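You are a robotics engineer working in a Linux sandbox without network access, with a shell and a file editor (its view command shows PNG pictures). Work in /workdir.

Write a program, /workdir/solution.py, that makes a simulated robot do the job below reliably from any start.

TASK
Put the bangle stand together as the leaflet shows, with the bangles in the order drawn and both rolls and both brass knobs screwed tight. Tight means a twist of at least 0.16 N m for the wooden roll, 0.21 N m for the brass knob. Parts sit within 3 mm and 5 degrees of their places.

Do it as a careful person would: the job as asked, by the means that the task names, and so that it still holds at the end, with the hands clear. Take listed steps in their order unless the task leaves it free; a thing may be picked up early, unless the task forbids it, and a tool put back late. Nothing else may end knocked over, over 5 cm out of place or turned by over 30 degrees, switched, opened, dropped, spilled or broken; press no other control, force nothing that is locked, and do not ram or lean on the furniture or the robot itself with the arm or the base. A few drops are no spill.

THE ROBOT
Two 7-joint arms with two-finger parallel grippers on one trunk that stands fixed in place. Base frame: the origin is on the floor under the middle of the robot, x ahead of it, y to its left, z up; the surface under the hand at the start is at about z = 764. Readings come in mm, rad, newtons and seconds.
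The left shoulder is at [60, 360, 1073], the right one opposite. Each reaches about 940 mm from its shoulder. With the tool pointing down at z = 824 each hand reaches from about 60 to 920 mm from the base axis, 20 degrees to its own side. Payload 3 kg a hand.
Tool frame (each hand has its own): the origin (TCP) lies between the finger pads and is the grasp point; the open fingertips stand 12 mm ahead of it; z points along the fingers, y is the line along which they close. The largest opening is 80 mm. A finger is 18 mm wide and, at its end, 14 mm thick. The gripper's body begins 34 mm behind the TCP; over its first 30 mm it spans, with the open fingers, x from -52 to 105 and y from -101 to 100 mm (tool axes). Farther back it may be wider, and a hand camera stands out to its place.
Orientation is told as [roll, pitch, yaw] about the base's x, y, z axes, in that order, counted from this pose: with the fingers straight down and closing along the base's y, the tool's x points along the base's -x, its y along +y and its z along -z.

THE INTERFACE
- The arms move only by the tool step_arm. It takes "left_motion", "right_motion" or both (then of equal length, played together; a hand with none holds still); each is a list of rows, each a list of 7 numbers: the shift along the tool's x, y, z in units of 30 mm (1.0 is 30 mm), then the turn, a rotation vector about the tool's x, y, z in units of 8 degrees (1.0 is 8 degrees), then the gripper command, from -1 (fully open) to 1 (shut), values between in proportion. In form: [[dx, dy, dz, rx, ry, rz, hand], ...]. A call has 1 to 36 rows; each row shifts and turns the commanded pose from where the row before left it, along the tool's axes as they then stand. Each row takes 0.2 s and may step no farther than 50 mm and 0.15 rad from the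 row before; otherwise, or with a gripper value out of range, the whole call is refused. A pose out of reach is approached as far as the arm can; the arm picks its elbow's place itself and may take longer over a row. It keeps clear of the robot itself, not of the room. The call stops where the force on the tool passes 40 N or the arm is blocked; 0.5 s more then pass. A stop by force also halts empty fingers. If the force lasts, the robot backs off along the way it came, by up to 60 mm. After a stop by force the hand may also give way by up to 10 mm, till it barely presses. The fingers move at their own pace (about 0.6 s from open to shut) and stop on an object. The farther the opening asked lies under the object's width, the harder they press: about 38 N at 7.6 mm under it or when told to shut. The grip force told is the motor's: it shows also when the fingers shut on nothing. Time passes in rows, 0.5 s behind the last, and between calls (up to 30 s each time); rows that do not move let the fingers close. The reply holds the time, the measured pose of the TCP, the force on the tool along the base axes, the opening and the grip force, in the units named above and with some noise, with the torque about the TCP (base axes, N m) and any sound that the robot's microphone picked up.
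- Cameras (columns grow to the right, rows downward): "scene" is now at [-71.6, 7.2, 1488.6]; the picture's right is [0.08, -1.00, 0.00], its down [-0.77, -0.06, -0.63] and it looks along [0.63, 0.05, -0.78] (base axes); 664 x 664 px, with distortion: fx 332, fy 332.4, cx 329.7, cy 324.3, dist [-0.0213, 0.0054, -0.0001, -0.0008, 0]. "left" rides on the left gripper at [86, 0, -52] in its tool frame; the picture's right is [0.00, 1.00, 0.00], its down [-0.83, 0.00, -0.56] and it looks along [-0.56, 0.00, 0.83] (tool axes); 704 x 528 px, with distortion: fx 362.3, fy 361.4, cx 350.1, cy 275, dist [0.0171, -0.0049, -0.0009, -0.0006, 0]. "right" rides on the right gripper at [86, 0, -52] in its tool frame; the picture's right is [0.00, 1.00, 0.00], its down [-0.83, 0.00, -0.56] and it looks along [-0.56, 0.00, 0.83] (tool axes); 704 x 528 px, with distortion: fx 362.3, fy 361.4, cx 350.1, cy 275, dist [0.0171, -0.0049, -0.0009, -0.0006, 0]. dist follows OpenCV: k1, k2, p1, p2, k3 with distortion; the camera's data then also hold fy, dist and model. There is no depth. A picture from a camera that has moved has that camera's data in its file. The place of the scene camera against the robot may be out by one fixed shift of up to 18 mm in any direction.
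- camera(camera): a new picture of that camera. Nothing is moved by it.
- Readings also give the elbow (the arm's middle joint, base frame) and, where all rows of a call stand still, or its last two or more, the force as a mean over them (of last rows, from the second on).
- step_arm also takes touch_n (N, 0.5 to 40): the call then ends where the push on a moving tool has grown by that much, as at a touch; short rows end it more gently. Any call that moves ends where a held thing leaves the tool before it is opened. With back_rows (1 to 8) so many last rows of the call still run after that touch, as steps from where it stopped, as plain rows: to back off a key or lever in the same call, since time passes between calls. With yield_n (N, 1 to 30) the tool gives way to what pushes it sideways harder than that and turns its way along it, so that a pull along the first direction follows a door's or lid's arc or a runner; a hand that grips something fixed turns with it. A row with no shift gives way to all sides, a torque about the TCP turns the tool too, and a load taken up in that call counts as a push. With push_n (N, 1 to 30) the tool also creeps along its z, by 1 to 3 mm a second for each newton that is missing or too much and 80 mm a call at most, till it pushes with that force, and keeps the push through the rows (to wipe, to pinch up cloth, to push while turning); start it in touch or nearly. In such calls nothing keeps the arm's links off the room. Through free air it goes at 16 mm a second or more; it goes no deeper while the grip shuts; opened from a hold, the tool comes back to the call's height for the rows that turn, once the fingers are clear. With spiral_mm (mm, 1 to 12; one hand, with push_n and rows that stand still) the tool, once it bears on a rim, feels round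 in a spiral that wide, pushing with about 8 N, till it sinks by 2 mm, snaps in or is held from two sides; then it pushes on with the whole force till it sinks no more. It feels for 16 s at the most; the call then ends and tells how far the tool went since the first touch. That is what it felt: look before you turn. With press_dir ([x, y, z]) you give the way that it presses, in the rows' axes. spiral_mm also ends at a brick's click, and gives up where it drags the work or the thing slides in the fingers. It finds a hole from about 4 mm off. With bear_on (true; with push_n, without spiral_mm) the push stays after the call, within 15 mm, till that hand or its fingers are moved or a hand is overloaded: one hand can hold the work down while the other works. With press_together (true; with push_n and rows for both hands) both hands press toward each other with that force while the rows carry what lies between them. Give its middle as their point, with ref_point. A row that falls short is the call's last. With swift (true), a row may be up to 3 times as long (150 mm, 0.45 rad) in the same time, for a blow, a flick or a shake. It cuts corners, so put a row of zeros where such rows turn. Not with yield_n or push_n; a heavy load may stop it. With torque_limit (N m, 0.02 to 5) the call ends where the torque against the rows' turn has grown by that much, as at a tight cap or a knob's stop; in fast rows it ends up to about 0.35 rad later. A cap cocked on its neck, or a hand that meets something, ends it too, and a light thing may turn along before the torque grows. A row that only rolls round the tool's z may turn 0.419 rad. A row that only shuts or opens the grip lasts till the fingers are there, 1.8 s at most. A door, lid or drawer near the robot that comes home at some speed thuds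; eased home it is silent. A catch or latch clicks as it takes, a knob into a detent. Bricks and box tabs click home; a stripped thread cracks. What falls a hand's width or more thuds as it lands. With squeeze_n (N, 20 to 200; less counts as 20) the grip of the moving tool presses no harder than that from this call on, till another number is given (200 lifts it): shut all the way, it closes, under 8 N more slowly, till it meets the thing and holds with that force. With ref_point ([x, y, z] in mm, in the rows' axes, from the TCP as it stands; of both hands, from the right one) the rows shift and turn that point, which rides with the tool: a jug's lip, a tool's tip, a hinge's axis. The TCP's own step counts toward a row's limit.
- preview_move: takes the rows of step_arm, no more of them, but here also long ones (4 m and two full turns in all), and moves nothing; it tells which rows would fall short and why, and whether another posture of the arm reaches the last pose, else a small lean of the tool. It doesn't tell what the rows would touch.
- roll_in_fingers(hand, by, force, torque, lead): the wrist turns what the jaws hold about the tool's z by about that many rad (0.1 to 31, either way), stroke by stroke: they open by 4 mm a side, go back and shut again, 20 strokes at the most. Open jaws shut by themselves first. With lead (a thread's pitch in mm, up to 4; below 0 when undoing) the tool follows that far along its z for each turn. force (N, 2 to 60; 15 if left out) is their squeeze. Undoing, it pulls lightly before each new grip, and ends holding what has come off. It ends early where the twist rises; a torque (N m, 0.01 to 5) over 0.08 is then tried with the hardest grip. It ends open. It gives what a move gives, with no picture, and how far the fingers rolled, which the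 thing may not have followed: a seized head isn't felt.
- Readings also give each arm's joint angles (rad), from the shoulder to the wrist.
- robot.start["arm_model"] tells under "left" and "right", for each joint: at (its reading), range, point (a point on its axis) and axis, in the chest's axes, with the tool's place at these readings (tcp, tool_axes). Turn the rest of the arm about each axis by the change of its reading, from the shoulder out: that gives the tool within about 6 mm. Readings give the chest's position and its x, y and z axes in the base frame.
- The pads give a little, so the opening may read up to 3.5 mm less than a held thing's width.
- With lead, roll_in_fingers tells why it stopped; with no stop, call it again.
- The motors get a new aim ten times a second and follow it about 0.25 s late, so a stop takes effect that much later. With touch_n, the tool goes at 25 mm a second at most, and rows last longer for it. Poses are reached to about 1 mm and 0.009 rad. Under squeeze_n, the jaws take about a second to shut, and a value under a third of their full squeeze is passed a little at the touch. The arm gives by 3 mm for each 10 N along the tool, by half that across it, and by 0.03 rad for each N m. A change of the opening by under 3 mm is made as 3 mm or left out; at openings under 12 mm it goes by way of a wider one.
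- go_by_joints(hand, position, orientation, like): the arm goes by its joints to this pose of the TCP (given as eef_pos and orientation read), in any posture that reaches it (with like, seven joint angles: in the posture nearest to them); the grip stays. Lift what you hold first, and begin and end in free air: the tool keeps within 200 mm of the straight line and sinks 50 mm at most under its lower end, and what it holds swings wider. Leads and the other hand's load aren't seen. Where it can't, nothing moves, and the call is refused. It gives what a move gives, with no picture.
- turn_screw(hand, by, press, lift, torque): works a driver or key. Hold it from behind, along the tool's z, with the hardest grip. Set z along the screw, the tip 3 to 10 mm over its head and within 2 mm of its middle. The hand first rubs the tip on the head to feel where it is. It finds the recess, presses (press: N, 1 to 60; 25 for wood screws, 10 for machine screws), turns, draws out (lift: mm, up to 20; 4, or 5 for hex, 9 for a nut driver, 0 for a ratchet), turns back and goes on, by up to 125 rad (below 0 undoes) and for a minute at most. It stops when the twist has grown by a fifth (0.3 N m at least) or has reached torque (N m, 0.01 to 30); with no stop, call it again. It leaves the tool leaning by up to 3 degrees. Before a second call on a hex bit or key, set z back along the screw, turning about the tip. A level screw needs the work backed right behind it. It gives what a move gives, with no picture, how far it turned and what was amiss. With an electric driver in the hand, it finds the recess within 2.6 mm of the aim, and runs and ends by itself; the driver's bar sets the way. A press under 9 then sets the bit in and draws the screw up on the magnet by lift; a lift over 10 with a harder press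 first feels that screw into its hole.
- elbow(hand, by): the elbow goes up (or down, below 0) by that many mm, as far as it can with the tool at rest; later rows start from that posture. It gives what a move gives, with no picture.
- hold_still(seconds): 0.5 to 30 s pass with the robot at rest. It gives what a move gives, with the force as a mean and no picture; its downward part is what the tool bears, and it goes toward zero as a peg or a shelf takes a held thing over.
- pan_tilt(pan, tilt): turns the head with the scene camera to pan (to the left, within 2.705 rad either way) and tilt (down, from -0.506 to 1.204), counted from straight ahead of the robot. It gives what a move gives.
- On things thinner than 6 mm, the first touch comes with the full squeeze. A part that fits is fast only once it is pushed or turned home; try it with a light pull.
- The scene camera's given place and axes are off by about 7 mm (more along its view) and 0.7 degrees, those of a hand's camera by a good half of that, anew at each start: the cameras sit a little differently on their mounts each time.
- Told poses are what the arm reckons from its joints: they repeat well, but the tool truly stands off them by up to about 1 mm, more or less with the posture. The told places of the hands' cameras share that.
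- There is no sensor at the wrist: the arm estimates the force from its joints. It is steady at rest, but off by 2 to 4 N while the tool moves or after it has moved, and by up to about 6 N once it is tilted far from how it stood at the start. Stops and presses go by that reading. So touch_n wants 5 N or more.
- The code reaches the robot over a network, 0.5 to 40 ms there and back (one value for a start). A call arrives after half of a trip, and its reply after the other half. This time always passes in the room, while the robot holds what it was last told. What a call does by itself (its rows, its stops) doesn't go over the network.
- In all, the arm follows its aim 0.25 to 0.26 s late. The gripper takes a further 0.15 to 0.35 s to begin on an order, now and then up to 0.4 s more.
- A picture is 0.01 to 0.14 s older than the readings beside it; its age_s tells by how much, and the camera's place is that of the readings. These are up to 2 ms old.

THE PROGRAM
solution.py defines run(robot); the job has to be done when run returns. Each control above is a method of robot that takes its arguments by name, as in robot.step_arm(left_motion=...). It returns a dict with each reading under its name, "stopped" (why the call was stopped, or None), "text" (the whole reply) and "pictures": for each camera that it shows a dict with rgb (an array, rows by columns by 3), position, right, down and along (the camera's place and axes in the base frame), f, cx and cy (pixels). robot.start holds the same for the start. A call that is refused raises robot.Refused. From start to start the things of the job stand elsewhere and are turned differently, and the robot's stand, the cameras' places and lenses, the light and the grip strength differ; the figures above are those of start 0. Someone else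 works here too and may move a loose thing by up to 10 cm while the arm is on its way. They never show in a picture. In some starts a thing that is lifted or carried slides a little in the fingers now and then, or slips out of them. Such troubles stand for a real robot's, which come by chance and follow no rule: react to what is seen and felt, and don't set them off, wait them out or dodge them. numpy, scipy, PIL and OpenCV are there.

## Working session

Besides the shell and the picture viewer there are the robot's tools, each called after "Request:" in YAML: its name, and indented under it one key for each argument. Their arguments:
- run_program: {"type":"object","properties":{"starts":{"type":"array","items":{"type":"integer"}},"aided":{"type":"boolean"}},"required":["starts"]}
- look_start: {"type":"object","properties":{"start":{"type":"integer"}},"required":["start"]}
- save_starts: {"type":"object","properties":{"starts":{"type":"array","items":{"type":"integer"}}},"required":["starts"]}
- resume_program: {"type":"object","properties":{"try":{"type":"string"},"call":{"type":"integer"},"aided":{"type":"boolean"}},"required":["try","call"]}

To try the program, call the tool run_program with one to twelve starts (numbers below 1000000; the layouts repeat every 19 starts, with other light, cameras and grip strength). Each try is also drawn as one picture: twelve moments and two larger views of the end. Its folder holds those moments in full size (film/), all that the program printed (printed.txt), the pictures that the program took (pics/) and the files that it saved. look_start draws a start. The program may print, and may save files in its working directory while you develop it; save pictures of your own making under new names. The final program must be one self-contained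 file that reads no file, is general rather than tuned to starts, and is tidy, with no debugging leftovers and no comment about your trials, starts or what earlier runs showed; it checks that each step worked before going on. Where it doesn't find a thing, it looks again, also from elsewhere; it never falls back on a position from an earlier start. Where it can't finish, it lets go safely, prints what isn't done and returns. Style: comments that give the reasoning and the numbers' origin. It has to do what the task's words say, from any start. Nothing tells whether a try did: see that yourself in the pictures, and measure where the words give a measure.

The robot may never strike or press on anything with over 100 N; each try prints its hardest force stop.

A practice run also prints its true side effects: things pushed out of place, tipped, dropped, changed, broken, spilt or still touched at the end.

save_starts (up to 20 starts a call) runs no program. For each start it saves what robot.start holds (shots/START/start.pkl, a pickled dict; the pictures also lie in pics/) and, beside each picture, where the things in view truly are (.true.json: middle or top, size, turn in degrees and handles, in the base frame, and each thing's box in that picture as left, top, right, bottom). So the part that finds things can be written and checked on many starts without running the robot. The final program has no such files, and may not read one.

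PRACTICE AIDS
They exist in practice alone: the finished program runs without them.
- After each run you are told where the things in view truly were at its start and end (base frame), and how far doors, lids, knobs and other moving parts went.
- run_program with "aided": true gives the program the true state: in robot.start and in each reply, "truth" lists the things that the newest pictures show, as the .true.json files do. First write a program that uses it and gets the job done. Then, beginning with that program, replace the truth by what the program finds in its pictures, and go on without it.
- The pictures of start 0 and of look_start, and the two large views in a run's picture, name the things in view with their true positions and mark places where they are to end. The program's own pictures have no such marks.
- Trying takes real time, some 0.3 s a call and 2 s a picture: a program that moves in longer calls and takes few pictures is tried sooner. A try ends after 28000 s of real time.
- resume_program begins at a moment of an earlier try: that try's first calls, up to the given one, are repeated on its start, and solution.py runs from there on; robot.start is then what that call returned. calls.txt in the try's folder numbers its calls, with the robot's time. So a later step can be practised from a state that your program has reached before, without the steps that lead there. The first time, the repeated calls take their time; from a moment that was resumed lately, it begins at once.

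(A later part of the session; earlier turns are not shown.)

```bash
cd /workdir/dev; cat e_arm.py f_plan.py
```

```text
# ---------------------------------------------------------------- the arms

DOWN = pose(turn=np.diag([-1, 1, -1]))


def pointing_down(position, yaw=0, pitch=0):
    """A pose of the tool. At yaw 0 its camera is on the robot's side; pitch raises the camera."""
    return pose(position, yaw * Z) @ pose(turn=pitch * Y) @ DOWN


def ramp(value, start, end):
    """A cost that is 0 up to the start and 1 at the end."""
    return max(0, (value - start) / (end - start)) ** 2


def mismatch(a, b):
    """The distance and the angle between two poses."""
    step = inverse(a) @ b
    return np.linalg.norm(step[:3, 3]), np.linalg.norm(rotation_vector(step))


def opening_for(width):
    return min(80, width + 11)


class Trouble(Exception):
    """A step did not work as it should."""


class Arm:
    def __init__(self, robot, name):
        self.robot, self.name = robot, name
        self.side = 1 if name == 'left' else -1
        self.shoulder = np.array([60, 360 * self.side, 1073])
        self.rest = pointing_down((330, 480 * self.side, 1080))
        self.read(robot.start)
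        # Rows count from the commanded pose, which is not told; the aim keeps track of it.
        self.aim, self.opening = self.tool, 80
        self.mount = None
        # The part in the fingers, its pose in the tool's frame, and the grip that took it.
        self.held = self.hold = self.taken = None

    def read(self, reply):
        turn = Rotation.from_euler('xyz', reply[f'{self.name}_orientation']).as_matrix()
        self.tool = pose(reply[f'{self.name}_eef_pos'], turn) @ DOWN
        self.gap = reply[f'{self.name}_finger_gap']
        self.squeeze = reply[f'{self.name}_gripper_force']
        self.torque = reply[f'{self.name}_torque'][2]

    def split(self, tool):
        """A pose's swing from straight down, its yaw, and the wrist's roll from the middle of its range."""
        swing = np.arccos(np.clip(-tool[2, 2], -1, 1)) * unit(np.cross(-Z, tool[:3, 2]))
        yaw = heading(pose(turn=-swing)[:3, :3] @ tool[:3, 1]) - np.pi / 2
        outward = unit((tool[:3, 3] - self.shoulder) * [1, 1, 0])
        # The last joint turns 2.86 rad either way from 45 degrees; a swing to the side uses some of that.
        middle = heading(outward) - self.side * 45 * DEG - 1.2 * swing @ outward
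        return swing, middle + wrapped(yaw - middle), wrapped(yaw - middle)

    def upright(self, position, roll):
        """The pose straight down with the wrist rolled that far from the middle of its range."""
        return pointing_down(position, roll - self.split(pointing_down(position))[2])

    def strain(self, tool):
        """How awkward a pose is: 0 is easy, about 1 is near a limit. The lengths are the arm model's."""
        upper, fore, offset, hand = 327, 393, 88, 207
        z = tool[:3, 2]
        reach = tool[:3, 3] - hand * z - self.shoulder
        wrist = reach - offset * unit(reach - (reach @ z) * z)
        length = np.linalg.norm(wrist)
        if not 220 < length < 713:
            return np.inf
        # With the elbow up the forearm slopes down; the wrist bends back from it by 0.57 rad at most.
        slope = (np.arcsin(-wrist[2] / length) + 12 * DEG
                 + np.arccos((length ** 2 + fore ** 2 - upper ** 2) / (2 * length * fore)))
        back = slope - np.arctan2(-z[2], z @ unit(wrist * [1, 1, 0]))
        roll = abs(self.split(tool)[2])
        if back > 0.5 or roll > 2.7:
            return np.inf
        return ramp(length, 640, 713) + ramp(back, -0.25, 0.4) + ramp(roll, 1.0, 2.7)

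    def path(self, start, goal, step=40, turn=0.14):
        """Poses along the straight line to the goal, turning the way that the wrist allows."""
        a, b = [np.r_[tool[:3, 3], swing, yaw] for tool in (start, goal) for swing, yaw, _ in [self.split(tool)]]
        angle = np.hypot(np.linalg.norm((b - a)[3:6]), (b - a)[6])
        # Swing and yaw can add up to a little more than their hypotenuse, so the rows keep a reserve.
        if np.linalg.norm(a[3:6]) + np.linalg.norm(b[3:6]) > 0.1:
            angle *= 1.25
        count = int(max(np.linalg.norm((b - a)[:3]) / step, angle / turn)) + 1
        return [pose(v[:3], v[3:6]) @ pointing_down((0, 0, 0), v[6]) for v in np.linspace(a, b, count + 1)[1:]]

    def rows(self, poses):
        steps = [inverse(a) @ b for a, b in zip([self.aim, *poses], poses)]
        return {f'{self.name}_motion': [
            np.r_[step[:3, 3] / 30, rotation_vector(step) / (8 * DEG), 1 - self.opening / 40].round(6).tolist()
            for step in steps]}

    def reaches(self, corners):
        """Asks the robot whether the arm can go from where it is through these poses."""
        poses = [each for a, b in zip([self.aim, *corners], corners) for each in self.path(a, b, 500, 0.8)]
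        try:
            return 'fall short' not in self.robot.preview_move(**self.rows(poses))['text']
        except self.robot.Refused:
            return False

    def play(self, poses, **options):
        """Moves through the poses, one to a row. Gives the reason if the robot stopped early."""
        for first in range(0, len(poses), 36):
            batch = poses[first:first + 36]
            try:
                reply = self.robot.step_arm(**self.rows(batch), **options)
            except self.robot.Refused as refusal:
                raise Trouble(f'a move was refused ({refusal})')
            self.read(reply)
            self.aim = self.tool if reply['stopped'] or 'push_n' in options else batch[-1]
            if self.held and not self.holds(self.taken.width):
                lost, self.held = self.held, None
                raise Trouble(f'the {lost.name} slipped out of the fingers')
            if reply['stopped']:
                return reply['stopped']
        return None

    def go(self, goal):
        """Moves through free air."""
        for _ in range(3):
            stop = self.play(self.path(self.aim, goal, 30 if self.held else 45))
            if stop:
                raise Trouble(f'the {self.name} arm was stopped on its way ({stop})')
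            distance, angle = mismatch(self.tool, goal)
            if distance < 2 and angle < 0.015:
                return
            self.aim = self.tool
        if distance > 6 or angle > 0.05:
            raise Trouble(f'the {self.name} arm fell short of a pose')

    def settle(self, goal):
        """Goes to a near pose and adds what is still missing to the aim, as the joints stick by about 1 mm."""
        self.go(goal)
        for _ in range(4):
            distance, angle = mismatch(self.tool, goal)
            if apart(self.tool, goal) < 0.5 and distance < 1.2 and angle < 0.008:
                return
            # The joints jump a little as they come free, so two thirds of the error are enough.
            missing = inverse(self.tool) @ goal
            self.play(self.path(self.aim, self.aim @ pose(0.65 * missing[:3, 3], 0.65 * rotation_vector(missing))))

    def lower(self, by):
        """Goes straight down, slowly, and stops at a touch. Gives the way that was left."""
        goal = raised(self.aim, -by)
        stop = self.play(self.path(self.aim, goal, 4), touch_n=8)
        return self.tool[2, 3] - goal[2, 3] if stop else 0

    def fingers(self, opening):
        self.opening = opening
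        self.play([self.aim])

    def wait(self):
        self.play([self.aim] * 4)

    def holds(self, width):
        return self.squeeze > 4 and -4.5 < self.gap - width < 3

    def grip(self, width):
        """Closes the fingers with their full force; tells whether they have a thing of that width."""
        self.fingers(width - 12)
        if not self.holds(width):
            self.wait()
        return self.holds(width)

    def release(self, width):
        self.held = None
        self.fingers(opening_for(width))

    def rolled(self, angle, step):
        """Poses that roll the tool about its own z: clockwise, seen from behind, for an angle above 0."""
        return [self.aim @ pose(turn=each * Z) for each in np.linspace(0, angle, int(abs(angle) / step) + 2)[1:]]

    def look(self):
        """A picture from the hand's camera, taken when the arm has come to rest."""
        self.play([self.aim])
        picture = self.robot.camera(camera=self.name)['pictures'][self.name]
        if self.mount is None:
            mount, score = true_mount(View(self.name, picture, self.tool @ CAMERA_MOUNT, self.tool, self.gap))
            if score < 0.55:
                raise Trouble(f'the {self.name} camera does not make out its fingers')
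            self.mount = mount
        return View(self.name, picture, self.tool @ self.mount, self.tool, self.gap)


# ---------------------------------------------------------------- planning grips and ways

# For each kind: its width between the fingers, and the heights over its underside at which the TCP
# may take it. The first is for fitting it: the fingertips stay 3 mm over the underside of flat
# parts, and the palm 5 mm over the roll's stud.
WIDTH = {'roll': 42, 'bangle': 59, 'bar': 32, 'knob': 28}
GRIP_HEIGHTS = {'roll': (60, 48, 36), 'bangle': (15,), 'bar': (15,), 'knob': (15.5, 7)}
HOVER = 80

# The tool's pose, the part's pose in the closed hand, the opening before, the width held, and
# whether the part can be put on the stand in this grip.
Grip = collections.namedtuple('Grip', 'tool hold opening width fitting')
# The stance is that in which the part is to be set down; it is None for going on to the stand.
Plan = collections.namedtuple('Plan', 'arm part grip stance')


def box_distance(points, boxes):
    """How near the points come to any of these boxes (below 0: how deep one is inside)."""
    low, high = np.float32(boxes.min(1)), np.float32(boxes.max(1))
    points = points[((points > low.min(0) - 25) & (points < high.max(0) + 25)).all(1)]
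    if not len(points):
        return 25
    outside = np.maximum(low - points[:, None], points[:, None] - high)
    return min(25, (np.linalg.norm(outside.clip(0), axis=2) + np.minimum(outside.max(2), 0)).min())


def cheapest(options, extra):
    """Gives (cost, option) in the order of cost plus extra cost, reckoning the extra only where needed."""
    waiting = []
    for number, (cost, option) in enumerate(sorted(options, key=lambda each: each[0]) + [(np.inf, None)]):
        while waiting and waiting[0][0] <= cost:
            yield heapq.heappop(waiting)[::2]
        if cost == np.inf:
            return
        total = cost + extra(option)
        if total < np.inf:
            heapq.heappush(waiting, (total, number, option))


class Planner:
    """Finds grips and ways for one part among everything else that is in the room now."""

    def __init__(self, room, part=None):
        self.room, self.part, self.points = room, part, room.obstacles(part)

    def near(self, frame, radius):
        return self.points[np.linalg.norm(self.points[:, :2] - np.float32(frame[:2, 3]), axis=1) < radius]

    def headroom(self, tool, boxes):
        corners = apply(tool, boxes.reshape(-1, 3))
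        return (corners[:, 2] - self.room.ground(corners, 3)).min()

    def crowding(self, tool, opening, frame=None):
        """The cost of the open hand coming straight down to a pose, round the part if that lies at a frame."""
        boxes, others, least = hand_boxes(opening), self.near(tool, 300), 25
        if self.headroom(tool, boxes) < 2:
            return np.inf
        for rise in (0, 12, 28, 50, HOVER):
            back = inverse(raised(tool, rise))
            least = min(least, box_distance(apply(back, others), boxes))
            if least < 1 or frame is not None and box_distance(apply(back @ frame, self.part.shape.skin), boxes) < 0.5:
                return np.inf
        return ramp(-least, -15, -3)

    def plain_grips(self):
        """(cost, the tool's pose, the width, whether it is the fitting grip) with the part between the pads."""
        kind, frame = self.part.kind, self.part.frame
        axis = frame[:3, 2]
        lying = abs(axis[2]) < 0.7
        if kind == 'bar':
            anchors = [(y, spin) for y in (0, -30, 30, -60, 60) for spin in (90, 270)]
        else:
            # The spins are counted so that two of them close the fingers level round a lying part.
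            level = heading(np.cross(Z, axis) @ frame[:3, :3]) / DEG if lying else 0
            anchors = [(0, level + spin) for spin in range(0, 360, 15)]
        for (y, spin), pitch, height in itertools.product(anchors, range(-165, 181, 15), GRIP_HEIGHTS[kind]):
            # The nearer the middle a part is taken, the less it swings in the fingers.
            off_middle = abs(y) / 100 + lying * abs(height - self.part.shape.middle[2] + 3) / 60
            yield (off_middle, frame @ pointing_down((0, y, height), spin * DEG, pitch * DEG), WIDTH[kind],
                   (y, pitch, height) == (0, 0, GRIP_HEIGHTS[kind][0]) and not lying)
        if kind == 'roll' and lying:
            # A roll can also be taken by its two ends, the fingertips stopping 2 mm short of its stud.
            for half, pitch in itertools.product((0, np.pi), range(-60, 61, 15)):
                tool = pointing_down(self.part.middle, heading(axis) + np.pi / 2 + half, pitch * DEG)
                yield 2, tool @ pose(-(14 + STUD_RADIUS) * Z), ROLL_BODY, False

    def grips(self):
        """(cost, Grip) for all ways to take the part that keep the fingertips off the ground."""
        for cost, tool, width, fitting in self.plain_grips():
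            tilt, sideways = np.arccos(np.clip(-tool[2, 2], -1, 1)), abs(tool[2, 1])
            if tilt > (62 if self.part.kind in ('roll', 'knob') else 35) * DEG or sideways > 0.35:
                continue
            opening = opening_for(width)
            lift = max(0, 2.5 - self.headroom(tool, hand_boxes(opening)[:2]))
            if lift < 5:
                cost, tool = cost + lift / 4 + 3 * sideways + tilt / 2, raised(tool, lift)
                hold = inverse(tool) @ self.part.frame
                yield cost, Grip(tool, hold, opening, width, fitting)
                # A hand that stands aside with its fingers wide open draws the part out of a tight place.
                for aside in (opening - 80, 80 - opening) if opening < 60 else ():
                    yield cost + 1.5, Grip(tool @ pose(aside / 2 * Y), hold, 80, width, fitting)

    def picks(self, arms, extra):
        """(cost, (arm, grip)) for the grips that fit, cheapest first; extra(arm, grip) adds to the cost."""
        options = []
        for (cost, grip), arm in itertools.product(self.grips(), arms):
            total, hover = cost + extra(arm, grip), raised(grip.tool, HOVER)
            if total < np.inf:
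                distance, angle = mismatch(arm.tool, hover)
                way = min(distance, 100) / 400 + angle / 12
                options.append((total + way + max(arm.strain(grip.tool), arm.strain(hover)), (arm, grip)))
        return cheapest(options, lambda option: self.crowding(option[1].tool, option[1].opening, self.part.frame))

    def spots(self, arms, seat, stance):
        """(cost, frame) for setting the part down in a stance so that it can be taken on to its seat."""
        board, shape = self.room.board, self.part.shape
        tree = cKDTree(self.points[:, :2])
        # The board is known to be bare and level, and so is the strip of table just before it.
        places = apply(board.frame, box([*range(-135, 140, 15), -215, -235], range(-330, 331, 15), (0,)))
        places[:, 2] = self.room.ground(places)
        free = tree.query(places[:, :2])[0]
        costs = (np.exp(-(free - 45) / 15) + 0.3 * ~board.covers(places)
                 + np.linalg.norm(places - seat[:3, 3], axis=1) / 400)
        chosen = []
        for cost, place in sorted(zip(costs, places), key=lambda each: each[0]):
            if len(chosen) < 14 and all(np.linalg.norm(place - other) > 44 for _, other in chosen):
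                chosen.append((cost, place))
        stance = shifted(stance, -apply(stance, shape.middle) * [1, 1, 0])
        stance = raised(stance, -apply(stance, shape.corners)[:, 2].min())
        upright = lean(stance) < 0.7
        # A lying part is taken next at 45 degrees over its top end, an upright one from above.
        height = GRIP_HEIGHTS[self.part.kind][0 if upright else 1] * Z
        opening, spots = opening_for(WIDTH[self.part.kind]), []
        for (cost, place), yaw in itertools.product(chosen, range(0, 360, 15)):
            frame = pose(place, yaw * DEG * Z) @ stance
            cloud = apply(frame, shape.skin[::4])
            if tree.query(cloud[:, :2])[0].min() < 10 or np.ptp(self.room.ground(cloud, 4) + self.room.ground(cloud, -4)):
                continue
            at = apply(frame, height)
            if upright:
                then = min(arm.strain(arm.upright(at, 0)) + arm.strain(arm.upright(seat[:3, 3] + 40 * Z, 0)) for arm in arms)
            else:
                tool = pointing_down(at, heading(frame[:3, 2]), 45 * DEG)
                then = min(arm.strain(tool) for arm in arms) + min(self.crowding(tool, opening), 3)
            spots.append((cost + min(then, 5), frame))
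        return spots

    def places(self, arm, hold, width, spots):
        """(cost, the tool's pose) for setting the held part down at one of the spots, cheapest first."""
        # A round part is the same at any spin, so it is laid down with the side up that the hand is on.
        back = inverse(hold @ pose(turn=heading(hold[2, :3]) * Z * (self.part.kind != 'bar')))
        tools = [(cost, frame @ back) for cost, frame in spots]
        options = [(cost + max(arm.strain(tool), arm.strain(raised(tool, HOVER))), tool)
                   for cost, tool in tools if tool[2, 2] < -0.4]
        return cheapest(options, lambda tool: self.crowding(tool, opening_for(width)))

    def way(self, arm, start, goal, hold=None):
        """The corners of the lowest way from start to goal that passes 15 mm clear of everything."""
        boxes = hand_boxes(arm.opening if hold is None else arm.taken.width)
        bodies = [(np.eye(4), boxes)]
        if hold is not None:
            bodies.append((hold, box(*zip(self.part.shape.low, self.part.shape.high))[None]))

        def clear(tool):
            return all(box_distance(apply(inverse(tool @ offset), self.near(tool, 330)), corners) > 15
                       and self.headroom(tool @ offset, corners) > 15 for offset, corners in bodies)

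        if np.less(mismatch(start, goal), (12, 0.15)).all():
            return [goal]
        for height in range(int(min(start[2, 3], goal[2, 3])), 1120, 12):
            corners = [raised(tool, max(0, height - tool[2, 3])) for tool in (start, goal)]
            if all(clear(tool) for tool in arm.path(*corners, 20, 0.2)[:-1]):
                break
        return [corner for corner, tool in zip(corners, (start, goal)) if corner[2, 3] > tool[2, 3] + 1] + [goal]
```

```bash
cd /workdir/dev; cat z_dev.py rv.py off.py ed.py; cat /tmp/k1.py; cat /tmp/v2.py; ls /workdir/runs
```

```text
# ---- development hooks
import sys, os, pickle, re, time, traceback, builtins
LOG=open('log.txt','w'); STATE=dict(truth=[],t=0,n=0,calls=0,t0=time.time())
def log(*a): builtins.print(f"[{STATE['calls']} {STATE['t']:.0f}]",*a,file=LOG,flush=True)
def print(*a): builtins.print(*a); log('PRINT',*a)
def r1(v,n=1): return np.round(np.array(v,float),n).tolist()
def truth_of(name,near):
    ts=[t for t in STATE['truth'] or [] if t['name'].endswith(name)]
    return min(ts,key=lambda t:np.linalg.norm(np.subtract(t['centre'],near))) if ts else None
def vs(name,shape,frame):
    c=apply(frame,shape.middle); t=truth_of(name,c)
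    return f"{name}@{r1(c)} lean{lean(frame)/DEG:.1f}"+(f" err{r1(c-t['centre'])} tilt{t['tilt']} yaw{t['yaw']}" if t else '')
def tool_s(arm,T=None):
    T=arm.tool if T is None else T; sw,yaw,roll=arm.split(T); return f"{arm.name[0]}{r1(T[:3,3])} sw{r1(sw[:2]/DEG,0)} roll{roll:.2f}"
class Spy:
    def __init__(s,r): s.r=r; s.start=r.start; s.Refused=r.Refused
    def __getattr__(s,k):
        def f(**kw):
            t0=time.time(); rep=getattr(s.r,k)(**kw); STATE['calls']+=1
            if rep.get('truth') is not None: STATE['truth']=rep['truth']
            STATE['t']=rep.get('time_s',STATE['t'])
            if k=='preview_move':
                if 'fall short' in rep['text']: log('  preview',rep['text'][:170])
            elif k=='step_arm':
                h='left' if 'left_motion' in kw else 'right'; o={a:b for a,b in kw.items() if 'motion' not in a}; rows=np.array(kw[h+'_motion'])
                extra=[l[:160] for l in rep['text'].split('\n') if not any(l.startswith(x) for x in ('left_','right_','chest','head','time_s','left joints','right joints','stopped'))]
                log('   .',h[0],len(rows),f"{time.time()-t0:.0f}s",o or '',rep[h+'_eef_pos'],'F',rep[h+'_wrist_force'],'Tz',rep[h+'_torque'][2],'g',rep[h+'_finger_gap'],rep[h+'_gripper_force'],'q',r1(rep[h+'_joint angles']),(rep['stopped'] or '')[:150],extra or '')
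            return rep
        return f
def wrap(cls,name,before=None,after=None):
    f=getattr(cls,name)
    def g(*a,**k):
        if before: before(*a,**k)
        r=f(*a,**k)
        if after: after(r,*a,**k)
        return r
    setattr(cls,name,g)
_fit=fit
def fit(shape,guess,views,error,*a,**k):
    r=_fit(shape,guess,views,error,*a,**k)
    if len(views)==1 and not STATE.get('quiet'):
        n=[n for n,s in SHAPES.items() if s is shape]
        n=n or ['base']*any(shape is stand_shape(i) for i in range(3)) or ['rolls']*(shape is stand_shape(2,False))
        if n: shape=SHAPES.get(n[0],shape); log(f"    fit {r[1]:.2f} moved{r1(apply(r[0],shape.middle)-apply(guess,shape.middle))} {mismatch(guess,r[0])[1]/DEG:.1f}deg",vs(n[0],shape,r[0]) if n[0]!='rolls' else 'rolls',f"hd{heading(r[0][:3,1])/DEG-90:.1f}" if n[0] in('base','rolls','bar') else '')
    return r
def saved(v,arm):
    STATE['n']+=1; log('  look',STATE['n'],tool_s(arm)); j=STATE['job']; r=j.room
    pickle.dump(dict(hand=v.hand,pic=v.lens,camera=v.camera,tool=v.tool,gap=v.gap,truth=STATE['truth'],held=arm.held and (arm.held.kind,arm.hold),hue=r.board_hue,clutter=np.float32(r.clutter),
        board=r.board and r.board.frame,leaflet=r.leaflet and r.leaflet.frame,base=r.base and r.base.frame,built=[(p.kind,p.name,p.frame) for p in r.built],loose=[(p.kind,p.name,p.frame) for p in r.loose]),open(f"v{STATE['n']:03}.pkl",'wb'))
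wrap(Arm,'look',after=saved)
def took(ok,room,views):
    STATE['quiet']=False; log('SURVEY',ok,f"real {time.time()-STATE['t0']:.0f}",' | '.join(f"{p.name} {getattr(p,'score',0):.2f} {r1(p.middle,0)} L{lean(p.frame)/DEG:.0f}" for p in room.things()))
wrap(Room,'take_in',before=lambda *a:STATE.update(quiet=True),after=took)
wrap(Job,'do',before=lambda j,s:log('STEP',s.name,s.where,f"real {time.time()-STATE['t0']:.0f}"),after=lambda r,j,s:log('DONE',' | '.join(vs(p.name,p.shape,p.frame) for p in (j.room.base,j.room.built[-1]))))
wrap(Job,'plan_direct',after=lambda r,j,p,s:log(' direct',p.name,r1(p.middle,0),r and tool_s(r.arm,r.grip.tool)))
wrap(Job,'plan_move',after=lambda r,j,p,s,st:log(' move',p.name,r1(p.middle,0),'upright' if st is UPRIGHT else 'lying',r and tool_s(r.arm,r.grip.tool),r and r.grip[2:4]))
wrap(Job,'set_down',after=lambda r,j,a,*_:log(' SETDOWN',tool_s(a),vs(j.room.loose[-1].name,j.room.loose[-1].shape,j.room.loose[-1].frame)))
wrap(Job,'see_held',after=lambda r,j,a,v:log('  held',r,'tcp',r1(inverse(a.hold)[:3,3]),f"tilt{180-lean(a.hold)/DEG:.1f}"))
wrap(Job,'come_down',after=lambda r,j,a,*_:log(' CAMEDOWN',f"{r[0]:.1f}",'xy',r1((a.tool-r[1])[:2,3]),vs(a.held.name,a.held.shape,a.tool@a.hold)))
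wrap(Job,'see_pending',after=lambda r,j,a,s:log(' ONSTAND',s.name,r1(r[:3,3]),f"lean{lean(r)/DEG:.1f} screwed{j.screwed:.2f}"))
def seated(r,j,p,seat,v):
    if p.kind!='bangle': return
    t=truth_of(p.name,p.middle); ro=truth_of('roll',p.middle)
    log('  SEATED',p.name,r if r is None else r1(r[:3,3]),'true',t and ro and r1(j.room.base.frame[:2,:2].T@np.subtract(t['centre'],ro['centre'])[:2]))
wrap(Job,'see_seated',after=seated)
wrap(Job,'plan_pinches',after=lambda r,j,s:log(' PINCHPLAN',[(a.name,round(heading(t[:3,0])/DEG)) for a,t in r]))
def stand_truth():
    T=STATE['truth'] or []; rs=[t for t in T if t['name'].endswith('roll') and t['tilt']<20 and 830<t['centre'][2]<850]; out=[f"{t['name'][-4:]}{t['centre'][:2]}"+f"t{t['tilt']}"*bool(t['tilt']) for t in rs]
    for t in T:
        if t['name'].endswith(' bangle') and t['centre'][2]>795 and rs:
            r=min(rs,key=lambda r:np.linalg.norm(np.subtract(r['centre'],t['centre']))); out.append(f"{t['name'][:3]}{np.subtract(t['centre'],r['centre'])[:2].astype(int).tolist()}"+f"t{t['tilt']}"*bool(t['tilt']))
    return ' '.join(out).replace('.0','').replace(', ',',')
wrap(Job,'pinch',after=lambda r,j,*a:log(' PINCHED',stand_truth()))
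def peek(tag):
    if STATE.get('peek'): STATE['job'].robot.camera(camera='scene'); log('  PEEK',tag,stand_truth())
wrap(Arm,'fingers',before=lambda a,o:peek(f'before {o}') if o<45 and STATE['job'].room.pending else None,after=lambda r,a,o:peek(f'after {o}') if o<45 and STATE['job'].room.pending else None)
wrap(Job,'twist',after=lambda r,j,a,k,z:log(' TWIST',f'{r:.2f} zero {z}'))
def resume(j):
    d,n,k,lim=open('/workdir/dev/resume.txt').read().split(); r=j.room
    for i in range(1,int(n)+1):
        e=pickle.load(open(f'/workdir/runs/{d}/v{i:03}.pkl','rb')); j.arms[e['hand']=='right'].mount=inverse(e['tool'])@e['camera']
    r.board_hue,r.clutter=e['hue'],e['clutter']; r.board,r.leaflet,r.base=[Part(x,e[x]) for x in('board','leaflet','base')]
    for l in('built','loose'):
        for kk,nn,f in e[l]:
            p=Part(kk,f); p.name=nn; getattr(r,l).append(p)
    for a in j.arms: a.opening=round(a.gap)
    st=steps_of_leaflet(); u,_,vt=np.linalg.svd(r.base.frame[:3,:3]); r.base.frame[:3,:3]=u@vt; j.home=r.base.frame
    for p,s in zip(r.built,st): p.frame=r.base.frame@s.seat
    if len(r.built)>int(k): r.pending=r.built[-1]
    do,afresh=Job.do,Job.start_afresh; skip=[(s.name,s.where) for s in st[:int(k)]]
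    Job.do=lambda j,s:None if (s.name,s.where) in skip else STATE.__setitem__('go',1) or (STATE['calls']<int(lim) or sys.exit('limit')) and do(j,s)
    Job.start_afresh=lambda j,s:afresh(j,s) if STATE.get('go') else None
def run(robot):
    j=STATE['job']=Job(Spy(robot))
    if robot.start['time_s']>1: resume(j); STATE['peek']=True
    try: j.run()
    except Exception: log(traceback.format_exc()); raise
    log('END',f"real {time.time()-STATE['t0']:.0f}")
from off import *
import cv2
g=load('a_geo','b_shapes','c_fit','d_see'); globals().update({k:v for k,v in g.items() if not k.startswith('__')})
def vload(d,n):
    e=pickle.load(open(f'/workdir/runs/{d}/v{n:03}.pkl','rb')); v=View(e['hand'],e['pic'],e['camera'],e['tool'],e['gap']); v.truth=e['truth']; v.e=e; return v
def roomof(v):
    e=v.e; r=Room(); r.board_hue=dict(e['hue']); r.clutter=e['clutter']
    for k in('board','leaflet','base'):
        if e[k] is not None: setattr(r,k,Part(k,e[k]))
    for l in('built','loose'):
        for k,n,f in e[l]:
            p=Part(k,f); p.name=n; getattr(r,l).append(p)
    return r
import sys,pickle,glob,os,time
import numpy as np
G={}
def load(*mods):
    src=''.join(open(f'/workdir/dev/{m}.py').read() for m in mods); exec(compile(src,'built','exec'),G); return G
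R0=np.diag([-1.,1,-1])
def P(position,R):
    T=np.eye(4); T[:3,:3]=R; T[:3,3]=position; return T
from scipy.spatial.transform import Rotation as Rot
def campose(p): 
    u,_,vt=np.linalg.svd(np.array([p['right'],p['down'],p['along']]).T); return P(p['position'],u@vt)
def toolpose(r,h): return P(r[h+'_eef_pos'],Rot.from_euler('xyz',r[h+'_orientation']).as_matrix()@R0)
def truepose(t):
    n=t['name'].split()[-1]; c=np.array(t['centre']); yaw=np.radians(t['yaw']+90)
    h=dict(base=16,bangle=7,bar=6,knob=10.5,roll=44.5,board=4.5)[n]
    z=t['foot_top_z'][0] if t['tilt']==0 else c[2]-h
    return n,P([c[0],c[1],z],Rot.from_rotvec([0,0,yaw]).as_matrix())
def draw(view,items,scale=1,others=()):
    import cv2
    im=cv2.resize(np.ascontiguousarray(view.lens['rgb'][:,:,::-1]),None,fx=scale,fy=scale,interpolation=cv2.INTER_CUBIC)
    for shape,fr in items:
        p,_=G['edges_seen'](shape,fr,view,list(others))
        for u in view.project(p): cv2.circle(im,tuple(np.int32(np.round(((u+.5)*scale-.5)*16))),12,(0,255,0),-1,cv2.LINE_AA,4)
    return im
def views(d,pat='*',cal=None):
    cal=cal or pickle.load(open('/workdir/dev/cal.pkl','rb'))
    for f in sorted(glob.glob(f'{d}/{pat}.pkl')):
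        h=f[:-4].split('_')[-1]
        if h not in('left','right'): continue
        e=pickle.load(open(f,'rb')); tool=toolpose(e['last'],h)
        v=G['View'](h,e['pic'],tool@cal[d,h][1],tool,e['last'][h+'_finger_gap']); v.truth=e['truth']; v.name=f[-40:]; v.h=h
        yield v
def crop(v,im,c,half,scale):
    import cv2
    u=v.project(np.array(c,float))*scale; return cv2.getRectSubPix(im,(2*half,2*half),tuple(map(float,u)))[::-1,::-1]
def grid(ims,cols,out='/workdir/v/m.png'):
    import cv2
    ims=list(ims)+[ims[0]*0]*(-len(ims)%cols); cv2.imwrite(out,np.vstack([np.hstack(ims[i:i+cols]) for i in range(0,len(ims),cols)]))
def sub(f,*pairs):
    s=open(f).read()
    for a,b in zip(pairs[::2],pairs[1::2]):
        assert s.count(a)==1,(f,a,s.count(a))
        s=s.replace(a,b)
    open(f,'w').write(s)
def cut(f,a,b,new):
    s=open(f).read(); assert s.count(a)==1,(f,a,s.count(a)); i=s.index(a); j=s.index(b,i+1) if b else len(s)
    open(f,'w').write(s[:i]+new+s[j:])
import sys; sys.path.insert(0,'/workdir/dev')
from rv import *
K=SHAPES['knob']; BAR=SHAPES['bar']; up=np.array([0,0,86.])
s2=stand_shape(2)
full=Shape(s2.solids+[BAR.solids[0]+up],s2.lines+[BAR.lines[0]+up])
studs=[stud(98,109,y) for y in (58,-58)]
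top=Shape([BAR.solids[0]+up]+studs,[BAR.lines[0]+up])
only=Shape(studs)
rng=np.random.default_rng(1)
res={k:[] for k in 'ABCDE'}
for d,ns in (('013_start26',range(36,38)),('014_start26',range(20,122))):
  for n in ns:
    v=vload(d,n)
    if not v.e['held'] or v.e['held'][0]!='knob' or not 905<v.tool[2,3]<925: continue
    r=roomof(v); tb=[t for t in v.truth if t['name'].endswith('base')][0]
    if tb['centre'][2]>790: continue
    tk=min((t for t in v.truth if 'knob' in t['name']),key=lambda t:np.linalg.norm(np.subtract(t['centre'],v.tool[:3,3])))
    tr=min((t for t in v.truth if 'roll' in t['name']),key=lambda t:np.linalg.norm(np.subtract(t['centre'],v.tool[:3,3])))
    tf=pose([*tb['centre'][:2],773],wrapped(2*np.radians(tb['yaw']+90))/2*Z)
    side=np.sign(apply(inverse(tf),v.tool[:3,3])[1])
    kf,ks=fit(K,v.tool@v.e['held'][1],[v],(2.5,.4,2.5,.3,1,.3),v.tool)
    kerr=apply(kf,K.middle)-tk['centre']
    g=shifted(tf,np.r_[rng.normal(size=2)*2.5+kerr[:2],0]); r.move_stand(g)
    held=[(K,kf,1.5)]; occ=held+[(p.shape,p.frame,1) for p in r.built if p.kind in('bangle','knob')]
    out=f"{d[:3]} {n} {v.hand[0]} kerr{kerr.round(1)}"
    def rel(k,fr,sc):
        global out
        e=apply(fr,(0,58*side,109))-[*tr['centre'][:2],882]-kerr; e=v.tool[:3,:3].T@e; res[k].append(e); out+=f" {k}{sc:.2f}{e.round(1)}"
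    rel('A',*r.fit_stand(g,[v],3.5,held))
    b,sc=fit(full,g,[v],(3.5,3.5,1.5,.15,.15,3.5),others=occ); rel('B',b,sc)
    c,sc=fit(top,b,[v],(1.5,1.5,1,.1,.1,1),others=occ); rel('C',c,sc)
    c2,sc=fit(top,g,[v],(3.5,3.5,1.5,.1,.1,3.5),others=occ); rel('D',c2,sc)
    print(out,flush=True)
for k,e in res.items():
    if e: print(k,np.mean(e,0).round(1),np.std(e,0).round(1))
import sys; sys.path.insert(0,'/workdir/dev')
from rv import *
ims=[]
for n in map(int,sys.argv[2:]):
    v=vload(sys.argv[1],n); r=roomof(v)
    tb=[t for t in v.truth if t['name'].endswith('base')]
    items=[]; occ=[(v.fingers,v.tool,1.5)]
    if v.e['held']: occ.append((SHAPES[v.e['held'][0]],v.tool@v.e['held'][1],1.5))
    if tb:
        t=tb[0]; fr=pose([*t['centre'][:2],773],wrapped(2*np.radians(t['yaw']+90))/2*Z); r.move_stand(fr)
        items=[(stand_shape(2),fr)]; occ+=[(p.shape,p.frame,1) for p in r.built if p.kind!='roll']
    ims.append(draw(v,items,1,occ))
grid(ims,2)
002_start0
003_start18
004_start1
004_start10
004_start11
004_start15
004_start2
004_start3
004_start4
004_start5
004_start6
004_start7
004_start8
004_start9
005_start8
006_start18
006_start37
006_start56
006_start75
007_start18
007_start37
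007_start56
007_start75
008_start18
008_start37
008_start56
008_start75
009_start100
009_start101
009_start103
009_start110
009_start95
009_start96
009_start97
009_start98
010_start95
010_start96
010_start97
010_start98
011_start23
011_start26
011_start28
011_start33
012_start26
013_start26
014_start26
```

```bash
cd /workdir/runs; for d in 010_* 011_* 014_*; do echo == $d; grep -E "CAMEDOWN|PRINT|END" $d/log.txt | grep -v bangle@ | cut -c1-170; done
```

```text
== 010_start95
[83 143]  CAMEDOWN 5.3 xy [0.2, 0.4] roll@[595.5, 127.8, 842.1] lean0.1 err[-0.5, -0.2, -0.9] tilt0 yaw-94.0
[173 260] PRINT The left roll took a twist of 0.52 N m.
[186 276] PRINT Trying again, as the roll slipped out of the fingers.
[205 303] PRINT Trying again, as the base is not in sight.
[222 328] PRINT Trying again, as the base is not in sight.
[238 349] PRINT Trying again, as the base is not in sight.
[255 371] PRINT Trying again, as the base is not in sight.
[271 394] PRINT Trying again, as the base is not in sight.
[287 416] PRINT Trying again, as the base is not in sight.
[287 416] PRINT Not done: right roll, left red bangle, right blue bangle, left yellow bangle, right white bangle, left green bangle, right purple bangle, top bar, left kn
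[287 416] END real 1048
== 010_start96
[34 74] PRINT Trying again, as there is no place to set the roll down.
[36 77] PRINT Trying again, as there is no place to set the roll down.
[38 81] PRINT Trying again, as there is no place to set the roll down.
[40 85] PRINT Trying again, as there is no place to set the roll down.
[42 91] PRINT Trying again, as there is no place to set the roll down.
[44 95] PRINT Trying again, as there is no place to set the roll down.
[46 99] PRINT Trying again, as there is no place to set the roll down.
[47 107] PRINT Not done: left roll, right roll, left red bangle, right blue bangle, left yellow bangle, right white bangle, left green bangle, right purple bangle, top ba
[47 107] END real 272
== 010_start97
[58 112]  CAMEDOWN 5.2 xy [0.0, 0.7] roll@[595.3, 29.9, 841.5] lean0.2 err[-0.7, -0.1, -1.5] tilt0 yaw-130.0
[156 240] PRINT The left roll took a twist of 0.44 N m.
[197 294]  CAMEDOWN 5.0 xy [0.2, -0.2] roll@[599.9, -88.6, 842.2] lean0.1 err[0.9, 0.4, -0.8] tilt0 yaw-132.0
[278 407] PRINT The right roll took a twist of 0.48 N m.
[292 422] PRINT Trying again, as the fingers did not get the red bangle.
[313 451] PRINT Trying again, as the base is not in sight.
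[331 474] PRINT Trying again, as the base is not in sight.
[352 499] PRINT Trying again, as the base is not in sight.
[370 523] PRINT Trying again, as the base is not in sight.
[387 551] PRINT Trying again, as the base is not in sight.
[403 576] PRINT Trying again, as the base is not in sight.
[403 576] PRINT Not done: left red bangle, right blue bangle, left yellow bangle, right white bangle, left green bangle, right purple bangle, top bar, left knob, right kn
[403 576] END real 1539
== 010_start98
[33 78] PRINT Trying again, as the stand is not where it was.
[64 114] PRINT Trying again, as the base is not in sight.
[81 139] PRINT Trying again, as the base is not in sight.
[97 159] PRINT Trying again, as the base is not in sight.
[113 180] PRINT Trying again, as the base is not in sight.
[132 207] PRINT Trying again, as the base is not in sight.
[162 273] PRINT Trying again, as the fingers did not get the roll.
[165 279] PRINT Not done: left roll, right roll, left red bangle, right blue bangle, left yellow bangle, right white bangle, left green bangle, right purple bangle, top b
[165 279] END real 586
== 011_start23
[62 111]  CAMEDOWN 11.2 xy [0.2, -0.0] roll@[546.6, 28.0, 847.2] lean0.2 err[-0.4, 0.0, -0.8] tilt0 yaw31.0
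[121 198] PRINT The left roll took a twist of 0.60 N m.
[165 257]  CAMEDOWN 5.3 xy [-0.3, -0.6] roll@[545.2, -91.4, 842.4] lean0.1 err[0.2, -0.4, -0.6] tilt0 yaw-147.0
[237 358] PRINT The right roll took a twist of 0.53 N m.
[270 391] PRINT The red bangle sits 2.6 mm off.
[295 418] PRINT The blue bangle sits 3.2 mm off.
[327 452] PRINT The yellow bangle sits 3.0 mm off.
[366 498] PRINT Trying again, as the fingers did not get the green bangle.
[412 566] PRINT The green bangle sits 3.5 mm off.
[463 631]  CAMEDOWN -1.1 xy [0.4, 0.4] bar@[564.4, -27.8, 863.9] lean0.1 err[0.4, 0.2, -1.1] tilt0 yaw-100.0
[491 661]  CAMEDOWN 6.0 xy [-0.2, 0.4] knob@[573.4, 29.0, 887.0] lean0.2 err[-0.6, 0.0, -2.0] tilt0 yaw-35.0
[598 874] PRINT The left knob took a twist of 0.36 N m.
[623 906] PRINT Trying again, as the right arm fell short of a pose.
[671 980] PRINT Trying again, as the right arm fell short of a pose.
[719 1054] PRINT Trying again, as the right arm fell short of a pose.
[762 1122] PRINT Trying again, as the knob slipped out of the fingers.
[780 1145] PRINT Trying again, as the base is not in sight.
[811 1214] PRINT Trying again, as the right arm fell short of a pose.
[841 1253] PRINT Trying again, as the base is not in sight.
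[841 1253] PRINT Not done: right knob
[841 1253] END real 3948
== 011_start26
[26 68] PRINT Trying again, as the roll is not where it was.
[74 155] PRINT Trying again, as the roll is not where it was.
[139 266]  CAMEDOWN 5.9 xy [-0.7, -0.3] roll@[592.9, -14.7, 842.1] lean0.3 err[-0.1, 0.3, -0.9] tilt0 yaw118.0
[195 351] PRINT The left roll took a twist of 0.60 N m.
[238 408]  CAMEDOWN 5.1 xy [0.1, -0.1] roll@[597.3, -132.6, 841.3] lean0.1 err[-0.7, -0.6, -1.7] tilt0 yaw-87.0
[297 498] PRINT The right roll took a twist of 0.28 N m.
[328 534] PRINT The red bangle sits 4.6 mm off.
[407 624] PRINT The white bangle sits 5.7 mm off.
[483 712] PRINT Trying again, as the stand is not where it was.
[530 786]  CAMEDOWN 21.8 xy [-0.2, 0.6] bar@[603.4, -82.2, 886.3] lean0.1 err[0.4, 1.8, -1.7] tilt0 yaw88.0
[537 792]  CAMEDOWN 21.3 xy [-0.7, 0.4] bar@[604.2, -82.4, 886.3] lean0.1 err[-0.8, 1.6, -1.7] tilt0 yaw90.0
[546 799]  CAMEDOWN 21.4 xy [0.9, -0.1] bar@[606.4, -82.7, 886.6] lean0.5 err[-0.6, 1.3, -1.4] tilt1 yaw90.0
[555 806]  CAMEDOWN 20.9 xy [1.0, -0.4] bar@[606.4, -83.7, 886.3] lean0.2 err[-0.6, 1.3, -1.7] tilt0 yaw89.0
[556 807] PRINT Trying again, as the bar does not go onto its stud.
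[607 884]  CAMEDOWN 21.2 xy [1.2, 0.7] bar@[605.9, -82.2, 886.2] lean0.2 err[-0.1, 1.8, -1.8] tilt0 yaw89.0
[616 891]  CAMEDOWN 21.8 xy [-0.1, 0.5] bar@[605.1, -82.1, 886.7] lean0.3 err[0.1, 1.9, -1.3] tilt0 yaw90.0
[622 895]  CAMEDOWN 21.4 xy [-0.4, 0.1] bar@[604.6, -82.6, 886.4] lean0.1 err[-0.4, 1.4, -1.6] tilt0 yaw89.0
[631 902]  CAMEDOWN 21.4 xy [0.9, 0.8] bar@[606.5, -81.8, 886.5] lean0.4 err[-0.5, 1.2, -1.5] tilt0 yaw90.0
[632 903] PRINT Trying again, as the bar does not go onto its stud.
[686 992]  CAMEDOWN 21.4 xy [0.6, 0.2] bar@[605.0, -79.3, 886.3] lean0.7 err[-0.0, 1.7, -1.7] tilt1 yaw89.0
[699 1001]  CAMEDOWN 21.3 xy [-0.0, -0.2] bar@[605.5, -79.9, 886.2] lean1.2 err[-0.5, 1.1, -1.8] tilt1 yaw89.0
[717 1014]  CAMEDOWN 23.0 xy [-0.1, 1.0] bar@[604.9, -74.5, 887.4] lean2.3 err[-0.1, 0.5, -1.6] tilt1 yaw90.0
[726 1020] PRINT Trying again, as the right arm fell short of a pose.
[775 1102] PRINT Trying again, as the right arm fell short of a pose.
[820 1177] PRINT Trying again, as the right arm fell short of a pose.
[853 1236] PRINT Trying again, as the bar is not where it was.
[854 1239] PRINT Not done: top bar, left knob, right knob
[854 1239] END real 3142
== 011_start28
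[84 139]  CAMEDOWN 5.6 xy [-0.7, -0.0] roll@[644.9, 78.6, 842.1] lean0.2 err[-0.1, 0.6, -0.9] tilt0 yaw-92.0
[140 221] PRINT The left roll took a twist of 0.67 N m.
[209 317]  CAMEDOWN 5.3 xy [0.2, 0.1] roll@[645.4, -38.8, 841.4] lean0.1 err[-0.6, 0.2, -1.6] tilt0 yaw36.0
[280 420] PRINT The right roll took a twist of 0.32 N m.
[310 451] PRINT The red bangle sits 3.4 mm off.
[338 484] PRINT The blue bangle sits 2.7 mm off.
[488 653]  CAMEDOWN -0.5 xy [-0.1, -0.1] bar@[656.8, 28.4, 863.3] lean0.3 err[-0.2, -1.6, -1.7] tilt0 yaw-93.0
[516 682]  CAMEDOWN 4.6 xy [0.3, -0.1] knob@[659.9, 86.9, 885.8] lean0.2 err[0.9, 0.9, -3.2] tilt0 yaw67.0
[666 944] PRINT The left knob took a twist of 0.31 N m.
[694 980]  CAMEDOWN 8.7 xy [-0.1, 0.6] knob@[665.7, -33.7, 889.5] lean1.2 err[-2.3, -0.7, -2.5] tilt5 yaw109.0
[720 1021] PRINT Trying again, as the knob is not on its seat.
[739 1047] PRINT Trying again, as no knob is in sight.
[756 1081] PRINT Trying again, as no knob is in sight.
[773 1115] PRINT Trying again, as no knob is in sight.
[790 1146] PRINT Trying again, as no knob is in sight.
[808 1176] PRINT Trying again, as the base is not in sight.
[825 1203] PRINT Trying again, as the base is not in sight.
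[825 1203] PRINT Not done: right knob
[825 1203] END real 4111
== 011_start33
[113 182]  CAMEDOWN 5.2 xy [0.5, -0.3] roll@[596.0, 77.9, 842.3] lean0.3 err[-0.0, -0.1, -0.7] tilt0 yaw-37.0
[181 278] PRINT The left roll took a twist of 0.36 N m.
[190 291] PRINT Trying again, as the roll is not where it was.
[272 427]  CAMEDOWN 5.4 xy [0.0, -0.3] roll@[596.7, -43.3, 842.2] lean0.3 err[0.7, -0.3, -0.8] tilt0 yaw75.0
[328 512] PRINT The right roll took a twist of 0.49 N m.
[354 540] PRINT The red bangle sits 3.3 mm off.
[385 574] PRINT The blue bangle sits 4.4 mm off.
[501 702] PRINT The purple bangle sits 4.6 mm off.
[522 726]  CAMEDOWN 22.8 xy [-0.3, 0.2] bar@[606.8, 19.2, 887.2] lean0.2 err[-0.2, 0.2, -0.8] tilt0 yaw87.0
[531 733]  CAMEDOWN -0.4 xy [-0.4, -0.1] bar@[605.5, 17.7, 864.1] lean0.1 err[0.5, -0.3, -0.9] tilt0 yaw87.0
[557 761]  CAMEDOWN 7.2 xy [0.6, -0.4] knob@[609.9, 74.5, 888.6] lean0.3 err[-0.1, 0.5, -0.4] tilt0 yaw53.0
[671 974] PRINT The left knob took a twist of 0.56 N m.
[702 1009] PRINT Trying again, as the right arm fell short of a pose.
[753 1094] PRINT Trying again, as the right arm fell short of a pose.
[797 1167] PRINT Trying again, as the right arm fell short of a pose.
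[842 1246] PRINT Trying again, as the right arm fell short of a pose.
[886 1326] PRINT Trying again, as the right arm fell short of a pose.
[950 1420] PRINT Trying again, as the knob is not where it was.
[968 1440] PRINT Trying again, as no knob is in sight.
[968 1440] PRINT Not done: right knob
[968 1440] END real 4231
== 014_start26
[234 807]  CAMEDOWN 12.8 xy [0.6, -1.0] bar@[602.8, -90.6, 877.7] lean0.5 err[-1.2, -0.6, -2.3] tilt10 yaw88.0
[243 816]  CAMEDOWN -0.2 xy [-0.2, 1.0] bar@[601.2, -88.0, 863.3] lean0.5 err[-0.8, 0.0, -2.7] tilt3 yaw89.0
[271 850]  CAMEDOWN 7.2 xy [0.8, 0.1] knob@[602.9, -30.7, 887.4] lean0.1 err[-0.1, 0.3, -1.6] tilt0 yaw-45.0
[402 991] PRINT The left knob took a twist of 0.36 N m.
[425 1024]  CAMEDOWN 11.3 xy [-0.3, -0.6] knob@[606.8, -140.3, 892.8] lean0.2 err[1.8, -0.3, 1.8] tilt3 yaw102.0
[431 1028] PRINT Trying again, as the stand is not where it was.
[481 1115]  CAMEDOWN 12.7 xy [0.3, 0.0] knob@[595.6, -145.1, 894.1] lean0.1 err[0.6, -1.1, 1.1] tilt2 yaw107.0
[490 1123]  CAMEDOWN 13.2 xy [0.1, 0.3] knob@[595.0, -145.1, 894.8] lean0.3 err[1.0, -1.1, 1.8] tilt3 yaw107.0
[497 1144] PRINT Trying again, as the knob has slid in the fingers.
[547 1228]  CAMEDOWN 9.4 xy [-0.2, -0.2] knob@[587.2, -150.1, 890.8] lean0.3 err[1.2, -1.1, 1.8] tilt0 yaw112.0
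[560 1238]  CAMEDOWN 8.8 xy [0.3, 0.0] knob@[582.7, -152.5, 890.2] lean0.1 err[-0.3, -0.5, 1.2] tilt0 yaw118.0
[567 1259] PRINT Trying again, as the stand is not where it was.
[622 1356]  CAMEDOWN 11.9 xy [0.4, -0.4] knob@[581.7, -153.7, 892.9] lean0.3 err[1.7, -0.7, 1.9] tilt0 yaw121.0
[630 1363]  CAMEDOWN 9.2 xy [-0.1, -0.6] knob@[581.4, -153.4, 891.0] lean0.6 err[1.4, -0.4, 2.0] tilt0 yaw122.0
[643 1389]  CAMEDOWN 9.8 xy [0.4, 0.0] knob@[583.3, -154.8, 891.3] lean0.2 err[1.3, -0.8, 2.3] tilt0 yaw124.0
[657 1416]  CAMEDOWN 8.8 xy [0.1, -0.3] knob@[578.8, -155.0, 890.5] lean0.4 err[0.8, -1.0, 1.5] tilt0 yaw122.0
[661 1435] PRINT Trying again, as the knob does not go onto its stud.
[716 1522]  CAMEDOWN 9.0 xy [-0.1, -0.7] knob@[578.7, -153.6, 891.0] lean0.3 err[0.7, -0.6, 2.0] tilt0 yaw126.0
[731 1534]  CAMEDOWN 9.2 xy [0.1, 0.2] knob@[580.6, -156.8, 890.7] lean0.4 err[0.6, -0.8, 1.7] tilt0 yaw127.0
[740 1558]  CAMEDOWN 8.4 xy [0.2, 0.3] knob@[579.5, -154.1, 890.7] lean0.2 err[1.5, -1.1, 1.7] tilt0 yaw123.0
[748 1580] PRINT Trying again, as the stand is not where it was.
[799 1658]  CAMEDOWN 8.3 xy [-0.1, 0.6] knob@[604.7, -190.6, 890.6] lean0.2 err[0.7, -0.6, 1.6] tilt0 yaw122.0
[805 1663] PRINT Trying again, as the stand is not where it was.
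[859 1749]  CAMEDOWN 8.4 xy [-0.8, 0.4] knob@[596.1, -194.0, 890.6] lean0.1 err[1.1, -1.0, 1.6] tilt0 yaw128.0
[873 1759]  CAMEDOWN 11.8 xy [-0.3, -0.4] knob@[593.1, -197.2, 893.6] lean0.4 err[1.1, -1.2, 1.6] tilt3 yaw129.0
[887 1786]  CAMEDOWN 11.7 xy [0.4, 0.4] knob@[593.1, -201.2, 893.9] lean0.3 err[1.1, -0.2, 1.9] tilt3 yaw120.0
[900 1812]  CAMEDOWN 9.4 xy [-0.1, -0.4] knob@[586.1, -206.3, 890.8] lean0.1 err[1.1, -0.3, 1.8] tilt0 yaw124.0
[904 1832] PRINT Trying again, as the knob does not go onto its stud.
[915 1850] PRINT Not done: right knob, left centring of the bangles, right centring of the bangles
[915 1850] END real 4257
```

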